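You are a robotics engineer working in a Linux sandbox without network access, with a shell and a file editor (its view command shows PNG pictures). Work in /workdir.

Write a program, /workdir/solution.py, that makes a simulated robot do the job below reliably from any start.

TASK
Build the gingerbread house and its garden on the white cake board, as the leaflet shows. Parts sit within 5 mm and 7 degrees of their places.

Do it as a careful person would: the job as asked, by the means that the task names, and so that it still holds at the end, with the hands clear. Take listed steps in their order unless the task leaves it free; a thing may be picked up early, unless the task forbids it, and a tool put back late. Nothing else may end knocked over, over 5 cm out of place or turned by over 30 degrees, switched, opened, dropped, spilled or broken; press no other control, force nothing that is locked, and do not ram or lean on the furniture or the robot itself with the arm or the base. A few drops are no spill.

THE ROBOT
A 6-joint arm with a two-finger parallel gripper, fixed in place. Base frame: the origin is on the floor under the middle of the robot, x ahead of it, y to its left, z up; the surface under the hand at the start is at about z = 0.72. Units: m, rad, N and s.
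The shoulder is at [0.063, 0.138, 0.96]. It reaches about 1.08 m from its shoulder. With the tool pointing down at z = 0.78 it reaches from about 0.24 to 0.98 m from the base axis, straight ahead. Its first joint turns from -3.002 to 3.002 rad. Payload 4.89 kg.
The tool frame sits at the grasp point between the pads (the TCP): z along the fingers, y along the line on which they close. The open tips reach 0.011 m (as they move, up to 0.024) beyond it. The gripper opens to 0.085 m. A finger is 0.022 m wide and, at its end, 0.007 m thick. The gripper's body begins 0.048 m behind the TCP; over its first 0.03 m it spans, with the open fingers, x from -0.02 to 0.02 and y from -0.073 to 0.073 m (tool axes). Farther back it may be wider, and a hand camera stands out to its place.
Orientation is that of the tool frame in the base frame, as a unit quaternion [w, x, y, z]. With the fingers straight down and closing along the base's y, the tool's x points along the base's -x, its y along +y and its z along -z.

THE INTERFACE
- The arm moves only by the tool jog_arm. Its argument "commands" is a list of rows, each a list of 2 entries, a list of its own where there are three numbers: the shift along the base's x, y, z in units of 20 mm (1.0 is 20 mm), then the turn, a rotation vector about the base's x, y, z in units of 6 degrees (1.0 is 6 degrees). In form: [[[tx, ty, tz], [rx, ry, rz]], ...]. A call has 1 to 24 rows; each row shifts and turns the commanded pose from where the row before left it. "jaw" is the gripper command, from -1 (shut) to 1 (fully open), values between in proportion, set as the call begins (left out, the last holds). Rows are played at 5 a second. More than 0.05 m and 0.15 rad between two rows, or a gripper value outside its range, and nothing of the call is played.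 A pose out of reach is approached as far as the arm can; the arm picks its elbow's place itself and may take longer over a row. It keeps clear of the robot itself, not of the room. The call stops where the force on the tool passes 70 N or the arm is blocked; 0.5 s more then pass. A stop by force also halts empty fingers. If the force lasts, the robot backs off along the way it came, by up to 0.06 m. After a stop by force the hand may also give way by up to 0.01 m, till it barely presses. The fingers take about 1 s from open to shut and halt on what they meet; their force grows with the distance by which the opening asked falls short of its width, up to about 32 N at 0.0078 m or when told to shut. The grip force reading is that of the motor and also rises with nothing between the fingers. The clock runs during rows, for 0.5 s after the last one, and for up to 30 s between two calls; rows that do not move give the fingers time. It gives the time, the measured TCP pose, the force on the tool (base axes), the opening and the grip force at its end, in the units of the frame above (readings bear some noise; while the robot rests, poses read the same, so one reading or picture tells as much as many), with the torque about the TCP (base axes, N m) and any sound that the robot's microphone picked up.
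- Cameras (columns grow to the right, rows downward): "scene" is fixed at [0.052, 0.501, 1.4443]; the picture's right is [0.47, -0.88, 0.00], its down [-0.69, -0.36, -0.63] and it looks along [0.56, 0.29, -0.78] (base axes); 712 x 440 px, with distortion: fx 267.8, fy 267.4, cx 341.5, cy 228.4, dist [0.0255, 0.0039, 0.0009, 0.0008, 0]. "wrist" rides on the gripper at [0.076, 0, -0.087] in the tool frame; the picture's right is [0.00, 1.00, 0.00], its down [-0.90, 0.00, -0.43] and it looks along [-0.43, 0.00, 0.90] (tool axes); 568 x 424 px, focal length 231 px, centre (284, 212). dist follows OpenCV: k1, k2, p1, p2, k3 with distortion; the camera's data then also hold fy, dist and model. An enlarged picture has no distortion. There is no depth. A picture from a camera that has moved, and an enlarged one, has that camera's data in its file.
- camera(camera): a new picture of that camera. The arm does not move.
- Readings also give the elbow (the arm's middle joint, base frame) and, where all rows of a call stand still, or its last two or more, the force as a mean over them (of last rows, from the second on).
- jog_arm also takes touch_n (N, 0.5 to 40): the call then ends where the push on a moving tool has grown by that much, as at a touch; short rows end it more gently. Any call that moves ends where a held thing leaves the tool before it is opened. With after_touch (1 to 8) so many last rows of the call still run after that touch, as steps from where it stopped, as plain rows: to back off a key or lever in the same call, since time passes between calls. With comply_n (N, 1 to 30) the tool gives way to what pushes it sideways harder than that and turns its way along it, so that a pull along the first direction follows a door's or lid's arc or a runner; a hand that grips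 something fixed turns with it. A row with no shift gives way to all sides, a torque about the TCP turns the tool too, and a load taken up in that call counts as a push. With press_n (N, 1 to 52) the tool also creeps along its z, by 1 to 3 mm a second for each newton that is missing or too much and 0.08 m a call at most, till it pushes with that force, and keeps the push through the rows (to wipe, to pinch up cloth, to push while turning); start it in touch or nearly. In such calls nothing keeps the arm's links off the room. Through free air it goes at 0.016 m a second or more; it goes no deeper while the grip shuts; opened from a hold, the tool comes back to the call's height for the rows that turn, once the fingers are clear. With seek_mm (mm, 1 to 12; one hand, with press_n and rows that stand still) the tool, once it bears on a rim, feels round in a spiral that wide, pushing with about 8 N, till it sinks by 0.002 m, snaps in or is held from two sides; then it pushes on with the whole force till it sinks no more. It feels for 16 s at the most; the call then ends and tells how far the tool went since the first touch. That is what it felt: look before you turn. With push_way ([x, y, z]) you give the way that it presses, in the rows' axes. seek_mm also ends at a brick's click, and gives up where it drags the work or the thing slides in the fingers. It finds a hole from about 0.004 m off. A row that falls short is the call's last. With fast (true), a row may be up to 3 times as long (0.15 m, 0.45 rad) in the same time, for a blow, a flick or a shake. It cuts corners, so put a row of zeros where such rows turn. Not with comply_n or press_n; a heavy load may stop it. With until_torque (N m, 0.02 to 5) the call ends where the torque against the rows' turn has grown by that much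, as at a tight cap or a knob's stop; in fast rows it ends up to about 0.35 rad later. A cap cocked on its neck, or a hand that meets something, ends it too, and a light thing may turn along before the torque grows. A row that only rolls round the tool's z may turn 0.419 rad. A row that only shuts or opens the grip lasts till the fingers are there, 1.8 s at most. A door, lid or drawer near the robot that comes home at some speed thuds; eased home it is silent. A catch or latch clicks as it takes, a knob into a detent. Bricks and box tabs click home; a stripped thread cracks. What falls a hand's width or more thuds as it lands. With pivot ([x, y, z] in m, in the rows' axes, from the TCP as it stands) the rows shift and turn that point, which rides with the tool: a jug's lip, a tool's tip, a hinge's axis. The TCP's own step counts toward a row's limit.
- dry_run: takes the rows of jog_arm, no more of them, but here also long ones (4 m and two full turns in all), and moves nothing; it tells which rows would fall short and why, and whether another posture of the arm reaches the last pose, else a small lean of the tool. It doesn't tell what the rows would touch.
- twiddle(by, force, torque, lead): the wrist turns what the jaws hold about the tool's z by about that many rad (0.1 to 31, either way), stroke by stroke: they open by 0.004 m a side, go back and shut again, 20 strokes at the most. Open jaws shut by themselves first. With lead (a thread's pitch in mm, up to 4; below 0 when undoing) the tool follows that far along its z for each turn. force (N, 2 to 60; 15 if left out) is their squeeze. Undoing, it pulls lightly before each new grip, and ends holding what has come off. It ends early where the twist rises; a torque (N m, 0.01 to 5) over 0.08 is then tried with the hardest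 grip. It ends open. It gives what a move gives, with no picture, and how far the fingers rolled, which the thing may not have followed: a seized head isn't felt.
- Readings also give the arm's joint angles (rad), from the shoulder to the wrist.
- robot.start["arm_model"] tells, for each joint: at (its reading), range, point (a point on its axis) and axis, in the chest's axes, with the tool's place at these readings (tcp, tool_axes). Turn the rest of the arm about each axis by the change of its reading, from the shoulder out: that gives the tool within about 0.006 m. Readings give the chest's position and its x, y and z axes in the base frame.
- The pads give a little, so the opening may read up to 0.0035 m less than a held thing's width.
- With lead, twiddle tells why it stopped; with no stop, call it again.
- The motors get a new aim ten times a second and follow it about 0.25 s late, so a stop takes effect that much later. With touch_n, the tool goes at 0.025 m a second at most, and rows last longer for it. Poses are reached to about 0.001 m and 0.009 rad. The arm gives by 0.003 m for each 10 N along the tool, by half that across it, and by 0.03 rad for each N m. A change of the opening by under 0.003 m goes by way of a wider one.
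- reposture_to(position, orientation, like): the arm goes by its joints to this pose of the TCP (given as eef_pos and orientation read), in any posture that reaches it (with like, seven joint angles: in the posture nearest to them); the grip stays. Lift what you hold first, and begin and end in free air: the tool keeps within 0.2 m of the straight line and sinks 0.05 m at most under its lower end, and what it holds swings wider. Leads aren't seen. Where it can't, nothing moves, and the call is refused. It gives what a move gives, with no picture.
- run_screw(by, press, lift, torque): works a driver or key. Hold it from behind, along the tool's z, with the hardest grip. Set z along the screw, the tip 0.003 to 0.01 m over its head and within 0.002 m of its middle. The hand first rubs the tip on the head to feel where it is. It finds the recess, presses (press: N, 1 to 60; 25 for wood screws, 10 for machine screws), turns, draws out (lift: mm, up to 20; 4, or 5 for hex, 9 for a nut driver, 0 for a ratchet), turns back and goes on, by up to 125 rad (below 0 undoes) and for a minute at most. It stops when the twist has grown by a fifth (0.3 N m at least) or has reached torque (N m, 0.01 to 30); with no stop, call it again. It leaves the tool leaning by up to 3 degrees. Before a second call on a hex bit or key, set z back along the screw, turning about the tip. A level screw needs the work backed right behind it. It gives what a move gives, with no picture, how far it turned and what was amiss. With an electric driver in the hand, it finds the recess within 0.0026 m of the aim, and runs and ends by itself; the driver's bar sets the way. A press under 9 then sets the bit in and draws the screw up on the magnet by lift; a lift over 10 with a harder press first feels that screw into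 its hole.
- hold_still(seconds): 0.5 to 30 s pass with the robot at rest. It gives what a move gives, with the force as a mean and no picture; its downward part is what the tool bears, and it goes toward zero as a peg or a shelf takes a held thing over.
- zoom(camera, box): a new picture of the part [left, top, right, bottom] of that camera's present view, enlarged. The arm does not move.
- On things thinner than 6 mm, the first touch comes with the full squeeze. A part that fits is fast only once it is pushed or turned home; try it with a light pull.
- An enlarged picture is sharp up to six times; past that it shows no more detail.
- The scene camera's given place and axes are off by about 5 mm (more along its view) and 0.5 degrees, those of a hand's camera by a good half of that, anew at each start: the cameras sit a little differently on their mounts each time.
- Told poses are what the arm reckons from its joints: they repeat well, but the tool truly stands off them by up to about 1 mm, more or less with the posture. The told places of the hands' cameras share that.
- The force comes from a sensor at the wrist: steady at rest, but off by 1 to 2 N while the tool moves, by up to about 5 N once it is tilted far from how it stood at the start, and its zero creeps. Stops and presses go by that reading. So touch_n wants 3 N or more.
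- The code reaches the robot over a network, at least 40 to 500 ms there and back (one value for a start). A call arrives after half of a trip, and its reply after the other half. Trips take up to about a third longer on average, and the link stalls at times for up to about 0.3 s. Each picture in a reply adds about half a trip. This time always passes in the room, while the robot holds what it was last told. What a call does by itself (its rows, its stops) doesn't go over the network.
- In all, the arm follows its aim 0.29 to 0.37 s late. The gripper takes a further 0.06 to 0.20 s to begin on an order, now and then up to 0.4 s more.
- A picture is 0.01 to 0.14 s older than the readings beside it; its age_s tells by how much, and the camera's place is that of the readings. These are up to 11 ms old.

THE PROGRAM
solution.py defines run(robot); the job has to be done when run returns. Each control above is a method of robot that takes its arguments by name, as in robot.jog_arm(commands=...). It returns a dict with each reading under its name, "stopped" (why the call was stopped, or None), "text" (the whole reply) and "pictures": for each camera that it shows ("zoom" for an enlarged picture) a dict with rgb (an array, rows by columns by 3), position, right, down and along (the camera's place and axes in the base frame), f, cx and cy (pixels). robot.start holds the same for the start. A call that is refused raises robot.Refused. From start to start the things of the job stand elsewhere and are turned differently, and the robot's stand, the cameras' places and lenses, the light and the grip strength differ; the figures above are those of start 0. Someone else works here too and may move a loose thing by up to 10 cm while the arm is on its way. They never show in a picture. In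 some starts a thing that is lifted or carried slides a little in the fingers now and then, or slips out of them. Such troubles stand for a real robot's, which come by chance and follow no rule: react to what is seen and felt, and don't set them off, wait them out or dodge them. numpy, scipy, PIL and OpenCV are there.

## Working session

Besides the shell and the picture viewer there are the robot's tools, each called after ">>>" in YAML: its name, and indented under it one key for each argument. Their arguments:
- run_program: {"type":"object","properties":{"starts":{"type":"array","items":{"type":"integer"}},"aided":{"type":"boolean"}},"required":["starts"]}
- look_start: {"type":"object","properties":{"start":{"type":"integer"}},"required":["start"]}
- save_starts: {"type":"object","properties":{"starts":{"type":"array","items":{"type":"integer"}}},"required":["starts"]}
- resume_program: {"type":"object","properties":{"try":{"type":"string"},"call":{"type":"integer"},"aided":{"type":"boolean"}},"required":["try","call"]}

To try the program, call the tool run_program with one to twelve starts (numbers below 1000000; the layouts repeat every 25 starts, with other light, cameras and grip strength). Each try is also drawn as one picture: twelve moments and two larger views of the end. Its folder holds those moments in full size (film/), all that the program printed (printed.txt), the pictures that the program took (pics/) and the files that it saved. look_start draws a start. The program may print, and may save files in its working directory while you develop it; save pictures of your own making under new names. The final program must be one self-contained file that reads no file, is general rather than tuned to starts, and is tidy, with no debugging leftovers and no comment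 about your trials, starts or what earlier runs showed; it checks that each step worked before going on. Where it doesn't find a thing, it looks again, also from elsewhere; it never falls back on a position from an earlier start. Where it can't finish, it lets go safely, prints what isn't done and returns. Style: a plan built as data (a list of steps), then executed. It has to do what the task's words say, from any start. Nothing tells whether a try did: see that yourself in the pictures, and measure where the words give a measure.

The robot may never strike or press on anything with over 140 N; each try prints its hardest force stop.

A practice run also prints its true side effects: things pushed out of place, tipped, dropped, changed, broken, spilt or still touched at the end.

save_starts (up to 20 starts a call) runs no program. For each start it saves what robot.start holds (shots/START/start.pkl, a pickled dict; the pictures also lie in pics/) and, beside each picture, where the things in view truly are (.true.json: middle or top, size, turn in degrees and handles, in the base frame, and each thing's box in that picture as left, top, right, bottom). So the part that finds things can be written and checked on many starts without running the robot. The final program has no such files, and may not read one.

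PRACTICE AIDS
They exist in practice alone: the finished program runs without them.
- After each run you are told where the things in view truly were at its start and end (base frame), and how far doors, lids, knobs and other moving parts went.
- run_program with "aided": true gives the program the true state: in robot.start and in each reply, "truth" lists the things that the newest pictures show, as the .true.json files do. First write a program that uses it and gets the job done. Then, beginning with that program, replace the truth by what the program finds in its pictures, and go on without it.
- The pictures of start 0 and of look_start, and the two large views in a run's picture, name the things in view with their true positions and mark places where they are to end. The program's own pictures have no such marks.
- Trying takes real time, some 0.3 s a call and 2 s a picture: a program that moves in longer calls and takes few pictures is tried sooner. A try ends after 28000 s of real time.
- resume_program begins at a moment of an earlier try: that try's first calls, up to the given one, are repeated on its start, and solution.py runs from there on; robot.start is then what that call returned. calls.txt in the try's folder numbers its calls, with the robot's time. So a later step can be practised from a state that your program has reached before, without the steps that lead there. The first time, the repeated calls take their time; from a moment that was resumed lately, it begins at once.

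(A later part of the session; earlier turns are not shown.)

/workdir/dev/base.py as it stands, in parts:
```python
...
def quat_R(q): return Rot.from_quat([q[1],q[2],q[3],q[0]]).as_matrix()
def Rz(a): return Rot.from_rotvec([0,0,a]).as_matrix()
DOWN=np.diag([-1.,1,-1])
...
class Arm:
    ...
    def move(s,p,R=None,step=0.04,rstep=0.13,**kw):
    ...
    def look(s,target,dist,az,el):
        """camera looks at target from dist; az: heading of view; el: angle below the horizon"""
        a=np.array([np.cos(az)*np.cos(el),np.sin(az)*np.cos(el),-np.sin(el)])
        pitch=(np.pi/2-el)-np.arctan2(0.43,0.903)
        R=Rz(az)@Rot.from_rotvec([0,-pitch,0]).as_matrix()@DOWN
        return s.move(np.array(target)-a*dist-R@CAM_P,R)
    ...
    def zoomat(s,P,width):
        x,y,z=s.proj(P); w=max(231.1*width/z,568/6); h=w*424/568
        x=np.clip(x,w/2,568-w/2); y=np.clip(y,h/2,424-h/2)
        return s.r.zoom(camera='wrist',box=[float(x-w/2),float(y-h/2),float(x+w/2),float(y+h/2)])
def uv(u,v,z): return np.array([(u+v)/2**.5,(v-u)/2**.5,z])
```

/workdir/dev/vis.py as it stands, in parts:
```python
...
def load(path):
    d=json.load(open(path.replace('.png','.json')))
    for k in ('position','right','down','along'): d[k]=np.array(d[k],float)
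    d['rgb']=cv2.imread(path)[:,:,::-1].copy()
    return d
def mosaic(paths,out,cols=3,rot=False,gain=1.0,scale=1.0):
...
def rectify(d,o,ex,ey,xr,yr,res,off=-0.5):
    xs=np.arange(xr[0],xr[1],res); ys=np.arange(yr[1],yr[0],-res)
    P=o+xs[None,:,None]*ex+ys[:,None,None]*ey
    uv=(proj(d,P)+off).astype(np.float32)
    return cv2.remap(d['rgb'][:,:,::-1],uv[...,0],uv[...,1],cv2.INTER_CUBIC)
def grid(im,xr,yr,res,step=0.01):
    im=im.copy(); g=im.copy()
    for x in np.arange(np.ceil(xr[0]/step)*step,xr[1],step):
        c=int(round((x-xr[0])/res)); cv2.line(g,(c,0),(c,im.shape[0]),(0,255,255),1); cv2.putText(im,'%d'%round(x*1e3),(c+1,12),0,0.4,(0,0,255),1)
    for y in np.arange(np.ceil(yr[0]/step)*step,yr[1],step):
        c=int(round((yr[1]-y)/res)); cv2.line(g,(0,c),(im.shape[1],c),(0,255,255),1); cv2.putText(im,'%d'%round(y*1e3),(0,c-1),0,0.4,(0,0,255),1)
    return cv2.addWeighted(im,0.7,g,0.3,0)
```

View /workdir/pics/m.png

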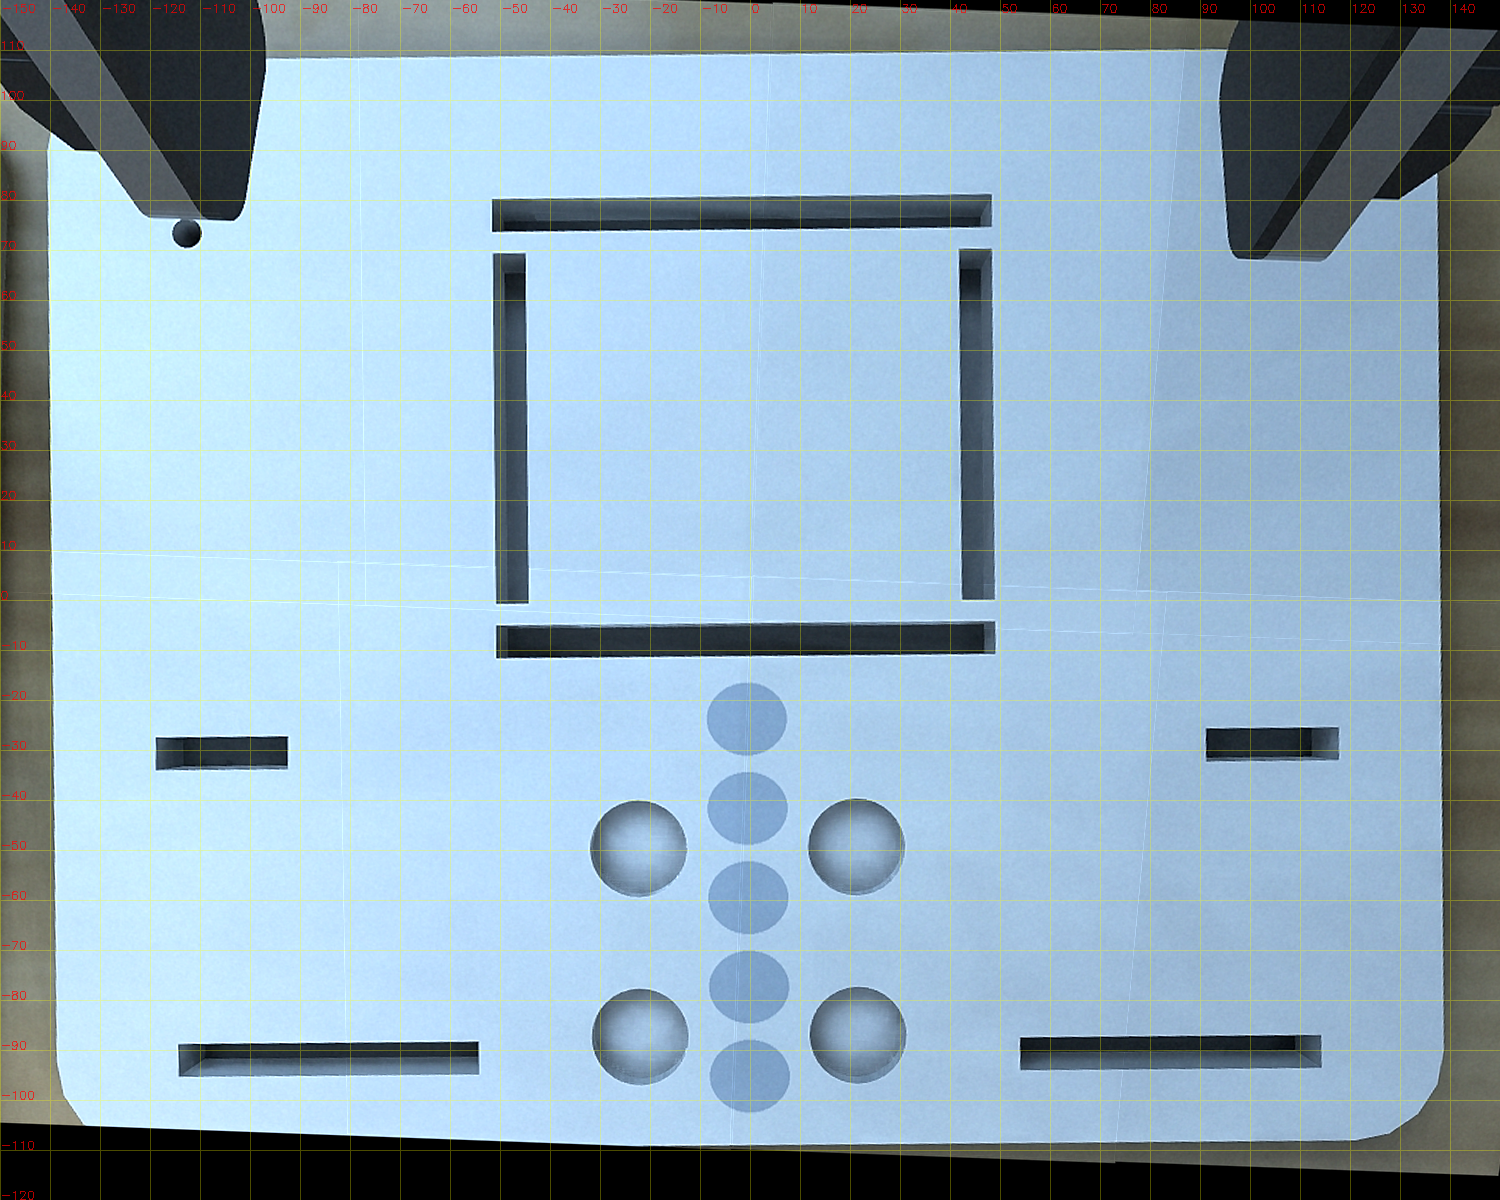

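```bash
cd /workdir; cat > dev/meas_board.py <<'E'
import sys;sys.path.insert(0,'dev')
from vis import *
from scipy.spatial.transform import Rotation as Rot
from scipy.optimize import least_squares
from scipy.ndimage import map_coordinates, gaussian_filter1d
z=sorted(glob.glob('runs/006_start0/pics/*zoom.png'))[:18]
V=[load(p) for p in z]
for v in V: v['g']=v['rgb'].astype(np.float32).mean(2)
names='gw gl gy0 gy1 wx ww wy wl tx ty tl tw fx fy fl fw lx ly lr dx dy0 dy1 dr'.split()
g0=np.array([6.5,100.4,-7.5,78,47,6.5,35.2,70.4,106,-29.5,26.6,6.5,85,-92,60.4,6.5,113,75,2.9,22,-49.5,-87.5,9.7])
def model(g):
    d=dict(zip(names,g));P=[];N=[]
    def rect(x,y,l,w,n1,n2,s=1):
        for t in np.linspace(-.42,.42,n1):
            for k in(-1,1): P.append([x+t*l,y+k*w/2]);N.append([0,k*s])
        for t in np.linspace(-.3,.3,n2):
            for k in(-1,1): P.append([x+k*l/2,y+t*w]);N.append([k*s,0])
    def circ(x,y,r):
        for a in np.arange(16)*np.pi/8: P.append([x+r*np.cos(a),y+r*np.sin(a)]);N.append([np.cos(a),np.sin(a)])
    for y in(d['gy0'],d['gy1']): rect(0,y,d['gl'],d['gw'],20,4)
    for s in(-1,1):
        for t in np.linspace(-.42,.42,16):
            for k in(-1,1): P.append([s*d['wx']+k*d['ww']/2,d['wy']+t*d['wl']]);N.append([k,0])
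        for t in np.linspace(-.3,.3,4):
            for k in(-1,1): P.append([s*d['wx']+t*d['ww'],d['wy']+k*d['wl']/2]);N.append([0,k])
        rect(s*d['tx'],d['ty'],d['tl'],d['tw'],8,4);rect(s*d['fx'],d['fy'],d['fl'],d['fw'],12,4)
        circ(s*d['lx'],d['ly'],d['lr']);circ(s*d['dx'],d['dy0'],d['dr']);circ(s*d['dx'],d['dy1'],d['dr'])
    rect(0,0,280,220,30,30,-1)
    return np.c_[np.array(P)/1e3,np.zeros(len(P))],np.c_[np.array(N),np.zeros(len(P))]
def cam(v,h):
    R=np.c_[v['right'],v['down'],v['along']]
    return R@Rot.from_rotvec(h[3:]).as_matrix(), v['position']+R@h[:3]
def pr(v,h,P):
    R,p=cam(v,h);q=(P-p)@R
    return np.c_[v['cx']+v['f']*q[:,0]/q[:,2],v['cy']+v['f']*q[:,1]/q[:,2]]
def world(b,P,off=None):
    return Rot.from_rotvec([b[4],b[5],0]).apply(Rot.from_rotvec([0,0,b[3]]).apply(P))+b[:3]
def unpack(x): return x[:6],x[6:12],x[12:12+len(g0)],np.r_[np.zeros(6),x[12+len(g0):]].reshape(-1,6)
x=np.r_[0.48,0.476,0.738,np.radians(-43),0,0,np.zeros(6),g0,np.zeros(12)]
for it,L in enumerate((14,10,5,3,3,3)):
    b,h,g,e=unpack(x);P,N=model(g);obs=[]
    for k,v in enumerate(V):
        W=world(b+e[k//6],P);u=pr(v,h,W)
        T=np.cross(N,[0,0,1]);t=pr(v,h,world(b+e[k//6],P+T*1e-4))-u;n=np.c_[-t[:,1],t[:,0]];n/=np.linalg.norm(n,axis=1)[:,None]
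        n*=np.sign(((pr(v,h,world(b+e[k//6],P+N*1e-4))-u)*n).sum(1))[:,None]
        ok=np.where((u[:,0]>16)&(u[:,0]<552)&(u[:,1]>16)&(u[:,1]<408))[0]
        s=np.arange(-L-3,L+3.01,0.25)
        q=u[ok,None]+n[ok,None]*s[None,:,None]-0.5
        pf=map_coordinates(v['g'],[q[...,1],q[...,0]],order=3)
        d=gaussian_filter1d(pf,3,axis=1,order=1)[:,12:-12];j=np.clip(d.argmax(1),1,d.shape[1]-2);i=np.arange(len(ok))
        o=s[12:-12][j]+0.25*0.5*(d[i,j-1]-d[i,j+1])/np.minimum(d[i,j-1]-2*d[i,j]+d[i,j+1],-1e-6)
        gd=(d[i,j]>2)&(abs(o)<L-0.3)
        obs.append((ok[gd],n[ok][gd],(u[ok]+n[ok]*o[:,None])[gd]))
    def res(x):
        b,h,g,e=unpack(x);P,N=model(g)
        return np.concatenate([((pr(v,h,world(b+e[k//6],P[i]))-q)*n).sum(1) for k,(v,(i,n,q)) in enumerate(zip(V,obs))]+[h[:3]/0.003*0.5,h[3:]/0.005*0.5,(e[1:]/np.array([3e-4]*3+[1e-3]*3)).ravel(),(g-g0)*(20 if it<2 else 0.01),b[4:]/1e-3])
    r=least_squares(res,x,loss='cauchy',f_scale=max(0.3,L/8),x_scale='jac');x=r.x
    b,h,g,e=unpack(x);print(it,len(r.fun),np.median(abs(r.fun)),b.round(4),np.degrees(b[3]).round(2),(h*1e3).round(2))
print({k:round(float(a),2) for k,a in zip(names,g)});print((e*1e3).round(2))
E
python3 dev/meas_board.py
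```

```text
0 2190 0.1259757425655313 [ 0.481   0.4759  0.7356 -0.7416  0.0015 -0.0009] -42.49 [-2.7   0.92  0.36  1.75  3.25  0.56]
1 2300 0.10629890277334123 [ 4.810e-01  4.759e-01  7.355e-01 -7.416e-01  1.000e-03 -4.000e-04] -42.49 [-2.7   0.97  0.38  1.91  3.25  0.52]
2 2299 0.10068429746449588 [ 4.810e-01  4.759e-01  7.357e-01 -7.415e-01  8.000e-04 -2.000e-04] -42.49 [-2.69  0.95  0.26  1.76  3.27  0.39]
3 2297 0.09951021490600183 [ 4.810e-01  4.760e-01  7.358e-01 -7.414e-01  1.000e-03 -3.000e-04] -42.48 [-2.64  0.94  0.16  1.67  3.3   0.28]
4 2297 0.0990677757921017 [ 4.810e-01  4.760e-01  7.358e-01 -7.414e-01  1.000e-03 -3.000e-04] -42.48 [-2.64  0.94  0.16  1.67  3.3   0.28]
5 2297 0.09906692451346086 [ 4.810e-01  4.760e-01  7.358e-01 -7.414e-01  1.000e-03 -3.000e-04] -42.48 [-2.64  0.94  0.16  1.67  3.3   0.28]
{'gw': 6.61, 'gl': 100.73, 'gy0': -7.98, 'gy1': 78.0, 'wx': 47.0, 'ww': 6.64, 'wy': 35.02, 'wl': 70.7, 'tx': 105.98, 'ty': -29.99, 'tl': 26.72, 'tw': 6.63, 'fx': 84.98, 'fy': -91.98, 'fl': 60.73, 'fw': 6.64, 'lx': 112.0, 'ly': 75.01, 'lr': 2.96, 'dx': 22.0, 'dy0': -49.98, 'dy1': -87.97, 'dr': 9.77}
[[ 0.    0.    0.    0.    0.    0.  ]
 [ 0.06  0.05 -0.23  0.07  0.11 -0.  ]
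 [ 0.22 -0.06 -0.26  0.24  0.17 -0.13]]
```

```bash
cd /workdir; cat >> dev/base.py <<'E'
def ik(p,R):
    z=R[:,2]; W=np.array(p)-0.2421*z-[0.06,0,0.96]; r=np.hypot(W[0],W[1])
    q1=np.arctan2(W[1],W[0])-np.arcsin(0.134/r); rh=np.array([np.cos(q1),np.sin(q1),0]); t=np.array([-rh[1],rh[0],0])
    e=np.cross(z,t); e/=np.linalg.norm(e); w=W-0.1*e; a,b=w@rh,w[2]; d=np.hypot(a,b)
    c=(d*d-0.425**2-0.392**2)/(2*0.425*0.392); q4=np.arccos(np.clip(c,-1,1))
    q2=np.arctan2(a,b)-np.arctan2(0.392*np.sin(q4),0.425+0.392*np.cos(q4))
    phi=np.arctan2(-e[2],e@rh)
    return np.array([q1,q2,0,q4,q2+q4-phi,np.arccos(z@t),np.arctan2(np.cross(-e,R[:,0])@z,-e@R[:,0])])
E
cat dev/base.py > solution.py; cat >> solution.py <<'E'
def run(robot):
    a=Arm(robot)
    q=np.pi/4
    a.move([0.45,0.3,1.0])
    B=np.array([0.48,0.476,0.738])
    for az,el,d in ((q,88,0.25),(q,45,0.27),(q+1.4,50,0.25),(q-1.4,50,0.25),(q,65,0.2)):
        r=a.look(B+[0.02*np.cos(az),0.02*np.sin(az),0],d,az,np.radians(el))
        print(np.round(ik(r['eef_pos'],quat_R(r['orientation']))-r['joint angles'],3))
        a.zoomat(B+uv(0,0.03,0),0.17); a.zoomat(B+uv(-0.06,-0.06,0),0.17); a.zoomat(B+uv(0.06,-0.06,0),0.17)
    a.move(B+[0,0,0.06],Rz(q)@DOWN)
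    robot.camera(camera='wrist')
    still=[[[0,0,0],[0,0,0]]]
    for jaw in (1,0,-0.5,-0.86,-1):
        r=robot.jog_arm(commands=still*3,jaw=jaw); print(jaw,r['opening'],r['finger_force'])
        robot.camera(camera='wrist')
        w=r['opening']/2*231/0.12
        for s in ((-1,1) if w>30 else (0,)):
            robot.zoom(camera='wrist',box=[284+s*w-60,225,284+s*w+60,315])
    p0=np.array(r['eef_pos'])
    for ax in range(3):
      for d in (0.2,0.2,0.2,-0.2,-0.2,-0.2,1,-1,10,-10):
        t=[0,0,0];t[ax]=d/20
        r=robot.jog_arm(commands=[[t,[0,0,0]]]); print(ax,d,((np.array(r['eef_pos'])-p0)*1e3).round(1),r['orientation'],r['contact_force'])
    r=robot.hold_still(seconds=1); print(r['text'])
    a.move([0.35,0.45,1.1],Rz(q)@DOWN)
    def sz(P):
        c=robot.start['pictures']['scene']; d=np.array(P)-c['position']; z=d@c['along']
        x=c['cx']+c['f']*(d@c['right'])/z;y=c['cy']+c['f']*(d@c['down'])/z
        robot.zoom(camera='scene',box=[x-120,y-75,x+120,y+75])
    for yaw,jaw in ((0,1),(0,-1),(np.pi/2,-1),(np.pi/2,1)):
        a.move([0.4,0.6,1.05],Rz(q)@Rot.from_rotvec([0,-0.6,0]).as_matrix()@Rz(yaw)@DOWN,jaw=jaw)
        robot.jog_arm(commands=still*3)
        sz(a.p-0.07*a.R[:,2])
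    a.move([0.4,0.6,1.05],Rz(q)@DOWN)
    a.move([0.3,0.6,1.0],Rz(q+np.pi/2)@DOWN)
    for P,w in (([0.172,0.665,0.759],0.2),([0.235,0.709,0.781],0.2),([0.333,0.609,0.762],0.2)):
        a.look(np.array(P),0.27,q+2.6,np.radians(55))
        a.zoomat(P,w)
E
```

```text
(no output)
```

>>> run_program:
  starts: [0]

```text
start 0: the program ran to its end; ended at 113 s after 92 calls; force stops 0; side effects: none; picture: runs/007_start0/film.png
truly, at the start (base frame, m): slotted cake board middle [0.48, 0.476, 0.729], turned -43.0 degrees; gingerbread gable middle [0.235, 0.709, 0.781], turned -45.0 degrees; gingerbread wall middle [0.172, 0.665, 0.759], turned -45.0 degrees; gingerbread roof middle [0.622, 0.259, 0.738], turned -45.0 degrees; gingerbread fence middle [0.13, 0.615, 0.751], turned -45.0 degrees; tree biscuit foot middle [0.333, 0.609, 0.762], turned -45.0 degrees; tree biscuit tip middle [0.672, 0.365, 0.766], turned -45.0 degrees; pink lollipop middle [0.837, 0.357, 0.727], turned -18.0 degrees; gingerbread gable middle [0.288, 0.762, 0.781], turned -45.0 degrees; gingerbread wall middle [0.257, 0.58, 0.759], turned -45.0 degrees; gingerbread roof middle [0.702, 0.18, 0.738], turned -45.0 degrees; gingerbread fence middle [0.208, 0.537, 0.751], turned -45.0 degrees; tree biscuit foot middle [0.387, 0.662, 0.762], turned -45.0 degrees; tree biscuit tip middle [0.73, 0.307, 0.766], turned -45.0 degrees; pink lollipop middle [0.812, 0.093, 0.727], turned -56.0 degrees; gingerbread chimney middle [0.879, 0.298, 0.741], turned 143.0 degrees
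truly, at the end (base frame, m): slotted cake board middle [0.48, 0.476, 0.729], turned -43.0 degrees; gingerbread gable middle [0.235, 0.709, 0.781], turned -45.0 degrees; gingerbread wall middle [0.172, 0.665, 0.759], turned -45.0 degrees; gingerbread roof middle [0.622, 0.259, 0.738], turned -45.0 degrees; gingerbread fence middle [0.13, 0.615, 0.751], turned -45.0 degrees; tree biscuit foot middle [0.333, 0.609, 0.762], turned -45.0 degrees; tree biscuit tip middle [0.672, 0.365, 0.766], turned -45.0 degrees; pink lollipop middle [0.837, 0.357, 0.727], turned -18.0 degrees; gingerbread gable middle [0.288, 0.762, 0.781], turned -45.0 degrees; gingerbread wall middle [0.257, 0.58, 0.759], turned -45.0 degrees; gingerbread roof middle [0.702, 0.18, 0.738], turned -45.0 degrees; gingerbread fence middle [0.208, 0.537, 0.751], turned -45.0 degrees; tree biscuit foot middle [0.387, 0.662, 0.762], turned -45.0 degrees; tree biscuit tip middle [0.73, 0.307, 0.766], turned -45.0 degrees; pink lollipop middle [0.812, 0.093, 0.727], turned -56.0 degrees; gingerbread chimney middle [0.879, 0.298, 0.741], turned 143.0 degrees
 0.003  0.001]
1 0.0851 0.0
0 0.0422 0.0
-0.5 0.0218 0.0
-0.86 0.0048 0.1
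-1 0.0 26.4
0 0.2 [0. 0. 0.] [0.0, -0.383, 0.924, 0.001] [0.0, 0.3, 0.0]
0 0.2 [ 0.  -0.1  0. ] [0.0, -0.383, 0.924, 0.001] [0.2, 0.3, 0.1]
0 0.2 [ 1.4 -0.5  0.1] [0.0, -0.383, 0.924, 0.002] [-0.3, -0.5, 0.1]
0 -0.2 [ 1.3 -0.6  0.1] [0.0, -0.383, 0.924, 0.001] [0.1, -0.4, 0.3]
0 -0.2 [-0.3  0.1  0. ] [0.0, -0.383, 0.924, 0.001] [-0.5, 0.5, 0.4]
0 -0.2 [-0.2  0.1  0. ] [0.0, -0.383, 0.924, 0.001] [-0.3, 0.4, 0.1]
0 1 [ 1.3 -0.4  0. ] [0.0, -0.383, 0.924, 0.002] [-0.6, -0.3, 0.2]
0 -1 [-0.3  0.   0.1] [0.0, -0.383, 0.924, 0.001] [-0.5, 0.4, 0.5]
0 10 [ 9.8 -0.6 -0.1] [-0.001, -0.383, 0.924, 0.002] [-0.2, 0.1, 0.3]
0 -10 [ 0.1 -0.8 -0.2] [0.0, -0.383, 0.924, 0.001] [0.0, 0.0, 0.6]
1 0.2 [0.  0.3 0. ] [0.0, -0.383, 0.924, 0.001] [-0.4, 0.1, -0.2]
1 0.2 [0.  0.2 0. ] [0.0, -0.383, 0.924, 0.001] [-0.3, 0.1, 0.1]
1 0.2 [0.  0.2 0. ] [0.0, -0.383, 0.924, 0.001] [-0.4, 0.2, 0.2]
1 -0.2 [0.  0.2 0. ] [0.0, -0.383, 0.924, 0.001] [-0.1, 0.2, 0.0]
1 -0.2 [0.  0.2 0. ] [0.0, -0.383, 0.924, 0.001] [-0.1, 0.2, -0.1]
1 -0.2 [ 0.   0.2 -0.1] [0.0, -0.383, 0.924, 0.001] [-0.3, 0.0, 0.1]
1 1 [0.  0.2 0. ] [0.0, -0.383, 0.924, 0.001] [-0.2, 0.3, 0.2]
1 -1 [0.  0.2 0. ] [0.0, -0.383, 0.924, 0.001] [-0.6, 0.0, 0.2]
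1 10 [-0.2  9.2  0.2] [0.0, -0.383, 0.924, 0.001] [0.4, -0.2, -0.1]
1 -10 [-0.3  0.1  0. ] [0.0, -0.383, 0.924, 0.002] [-0.1, 0.4, 0.8]
2 0.2 [-0.2  0.1  0. ] [0.0, -0.383, 0.924, 0.001] [0.1, 0.8, 0.7]
2 0.2 [-0.2  0.1  0.1] [0.0, -0.383, 0.924, 0.001] [-0.3, 0.8, 0.6]
2 0.2 [-0.2  0.1  0.1] [0.0, -0.383, 0.924, 0.001] [-0.5, 0.9, 0.3]
2 -0.2 [-0.2  0.1  0.1] [0.0, -0.383, 0.924, 0.001] [-0.5, 1.0, 0.5]
2 -0.2 [-0.2  0.1  0.1] [0.0, -0.383, 0.924, 0.001] [-0.5, 0.7, 0.1]
2 -0.2 [-0.2  0.1  0.1] [0.0, -0.383, 0.924, 0.001] [-0.7, 0.6, 0.3]
2 1 [-0.2  0.2  1. ] [0.0, -0.383, 0.924, 0.001] [0.0, 0.3, 0.0]
2 -1 [-0.2  0.   0. ] [0.0, -0.383, 0.924, 0.001] [0.1, -0.2, 0.0]
2 10 [-0.4  0.3  9.7] [0.0, -0.383, 0.924, 0.001] [0.1, 0.5, 0.2]
2 -10 [-0.3  0.2 -0.4] [0.0, -0.383, 0.924, 0.001] [-0.2, 0.0, 0.4]
clock: 77.9
eef_pos: [0.4799, 0.4761, 0.7978]
orientation: [0.0, -0.383, 0.924, 0.001]
contact_force: [-0.1, -0.1, 0.5]
mean force: [0.01, -0.09, 0.35]
torque: [0.0, 0.0, 0.0]
opening: 0.0
finger_force: 25.7
joint angles: [0.634, 0.595, 0.0, 1.744, 2.339, 1.567, -0.154]
elbow: [0.2478, 0.147, 1.3119]
chest position: [0.0, 0.0002, 0.96]
chest axes: [[1.0, 0.0, 0.0], [0.0, 1.0, 0.0], [0.0, 0.0, 1.0]]
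```

```bash
cd /workdir; head -5 runs/007_start0/printed.txt; ls runs/007_start0/pics/*.png | xargs -n1 basename | paste -sd' '; python3 -c "
import sys;sys.path.insert(0,'dev')
from vis import *
z=sorted(glob.glob('runs/007_start0/pics/*.png'))[17:]
mosaic(z[:15],'pics/m.png',4,False,1.3,0.8)
mosaic(z[15:],'pics/m2.png',3,False,1.8,0.9)"
```

```text
[ 0.001 -0.001  0.    -0.     0.001 -0.    -0.001]
[ 0.001 -0.     0.    -0.001 -0.002  0.002  0.001]
[-0.001 -0.     0.     0.     0.001  0.001  0.001]
[ 0.001  0.001  0.     0.001 -0.002  0.    -0.001]
[ 0.     0.001  0.    -0.     0.001  0.003  0.001]
000_scene.png 000_wrist.png 003_zoom.png 004_zoom.png 006_zoom.png 008_zoom.png 009_zoom.png 010_zoom.png 013_zoom.png 014_zoom.png 015_zoom.png 018_zoom.png 019_zoom.png 020_zoom.png 022_zoom.png 023_zoom.png 025_zoom.png 027_wrist.png 029_wrist.png 030_zoom.png 031_zoom.png 034_wrist.png 035_zoom.png 036_zoom.png 039_wrist.png 040_zoom.png 042_wrist.png 043_zoom.png 046_wrist.png 047_zoom.png 089_zoom.png 093_zoom.png 097_zoom.png 101_zoom.png 106_zoom.png 108_zoom.png 111_zoom.png
```

View /workdir/pics/m.png

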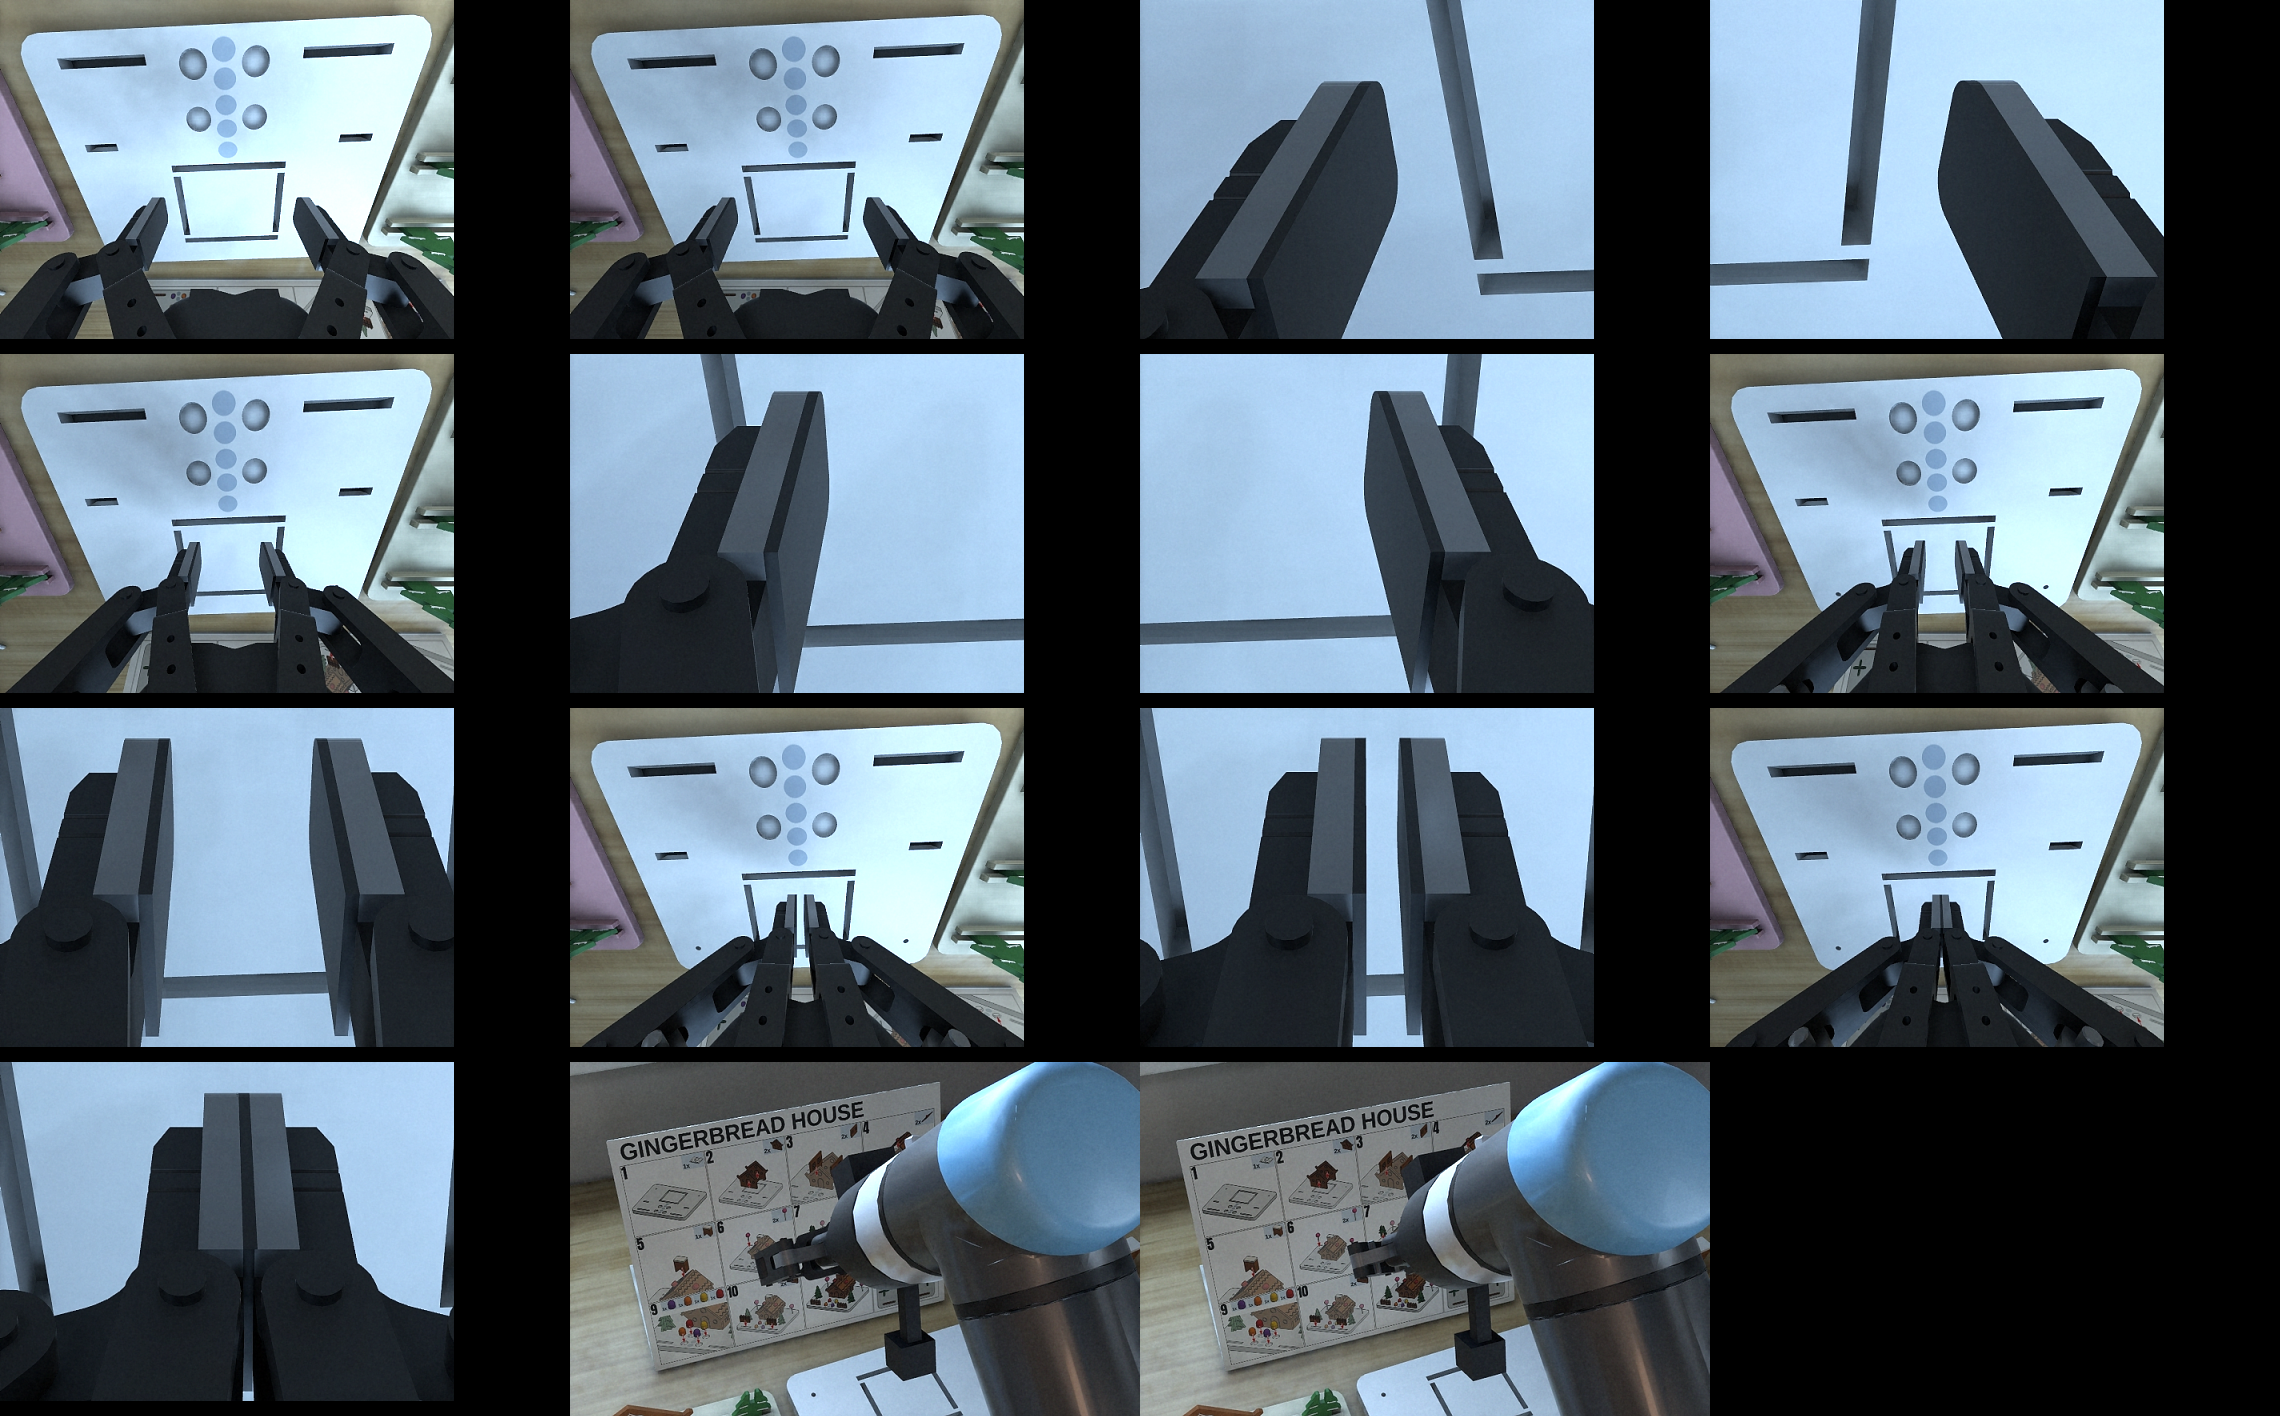

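View /workdir/pics/m2.png

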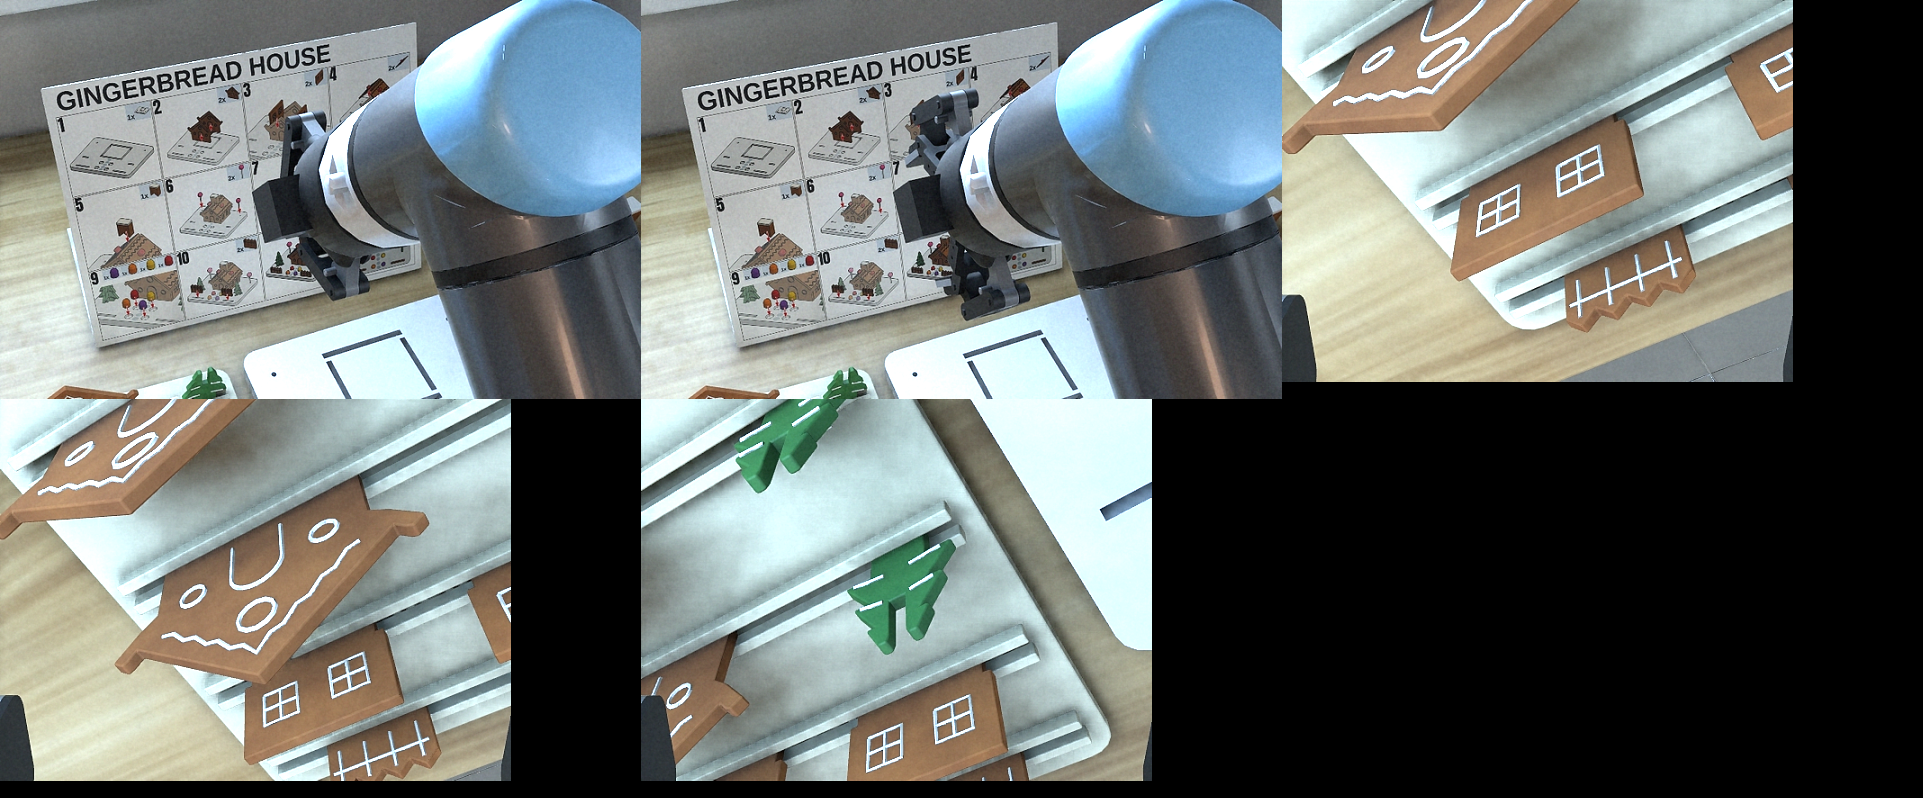

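```bash
cd /workdir; python3 - <<'E'
s=open('dev/meas_board.py').read()
s=s.replace("[:18]\n","[:18]+sorted(glob.glob('runs/007_start0/pics/*zoom.png'))[:15]\nG=[k//6 for k in range(18)]+[3+k//3 for k in range(15)]\n").replace("e[k//6]","e[G[k]]").replace("np.zeros(12)]","np.zeros(42)]").replace("(14,10,5,3,3,3)","(12,6,3,3)").replace("x=np.r_[0.48,0.476,0.738,np.radians(-43),0,0,np.zeros(6),","x=np.r_[0.481,0.476,0.736,np.radians(-42.5),0,0,np.array([-2.64,.94,.16,1.67,3.3,.28])/1e3,")
open('dev/meas_board2.py','w').write(s)
E
python3 dev/meas_board2.py
```

```text
0 4953 0.1108760917736735 [ 4.811e-01  4.759e-01  7.380e-01 -7.424e-01  1.100e-03 -6.000e-04] -42.53 [-2.75  1.39 -2.04  1.71  3.07  1.24]
1 4963 0.10608022255294752 [ 4.811e-01  4.759e-01  7.380e-01 -7.424e-01  1.100e-03 -7.000e-04] -42.54 [-2.76  1.37 -2.04  1.67  3.04  1.25]
2 4961 0.10532648142391256 [ 0.4811  0.4759  0.738  -0.7428  0.0011 -0.0008] -42.56 [-2.74  1.34 -2.04  1.58  2.87  1.59]
3 4960 0.10506132477089788 [ 0.4811  0.4759  0.738  -0.7427  0.0011 -0.0008] -42.56 [-2.74  1.34 -2.04  1.58  2.87  1.59]
{'gw': 6.62, 'gl': 100.71, 'gy0': -7.96, 'gy1': 78.0, 'wx': 46.99, 'ww': 6.64, 'wy': 35.02, 'wl': 70.69, 'tx': 105.99, 'ty': -29.97, 'tl': 26.72, 'tw': 6.61, 'fx': 85.0, 'fy': -91.98, 'fl': 60.74, 'fw': 6.64, 'lx': 111.98, 'ly': 75.01, 'lr': 2.95, 'dx': 22.0, 'dy0': -49.97, 'dy1': -87.97, 'dr': 9.77}
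[[ 0.    0.    0.    0.    0.    0.  ]
 [ 0.01  0.3  -0.22  0.03  0.49  0.07]
 [-0.02 -0.1  -0.25  0.24  0.2   0.07]
 [-0.18  0.07 -0.28 -0.03 -0.05 -0.15]
 [-0.03  0.12 -0.17  0.18 -0.14  0.79]
 [ 0.09 -0.03  0.17 -0.06 -0.23 -0.51]
 [ 0.06 -0.03 -0.23  0.45 -0.21 -0.03]
 [-0.23  0.19 -0.14  0.14  0.47 -0.15]]
```

```bash
cd /workdir; cat >> dev/vis.py <<'E'
from scipy.spatial.transform import Rotation as Rot
H0=np.array([-2.74,1.34,-2.04,1.58,2.87,1.59])/1e3
def corrected(p,h=H0):
    v=load(p); R=np.c_[v['right'],v['down'],v['along']]
    v['position']=v['position']+R@h[:3]; R=R@Rot.from_rotvec(h[3:]).as_matrix()
    v['right'],v['down'],v['along']=R.T
    return v
E
python3 - <<'E'
import sys;sys.path.insert(0,'dev')
from vis import *
z=sorted(glob.glob('runs/006_start0/pics/*zoom.png'))[18:28]
ex=np.array([1,-1,0])/2**.5;en=np.array([1,1,0])/2**.5;ez=np.array([0,0,1.])
P=[[0.13,0.615],[0.172,0.665],[0.235,0.709],[0.333,0.609],[0.672,0.365]]
ims=[]
for k,c in enumerate(P):
    w=[.035,.045,.075,.03,.03][k];h=[.055,.07,.115,.075,.085][k];res=[1e-4,1.25e-4,1.4e-4,1e-4,1e-4][k]
    im=rectify(corrected(z[2*k]),np.r_[c,0.729]+[0.001,0,0]-0.0025*en,ex,ez,(-w,w),(0,h),res)
    ims.append(grid(np.clip(im*1.6,0,255).astype(np.uint8),(-w,w),(0,h),res,0.005))
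W=np.zeros((1420,2300,3),np.uint8)
def put(i,x,y): W[y:y+i.shape[0],x:x+i.shape[1]]=i
put(ims[2],0,0);put(ims[3],1080,0);put(ims[4],1690,0);put(ims[0],0,850);put(ims[1],720,850)
cv2.imwrite('pics/m.png',W)
E
```

```text
(no output)
```

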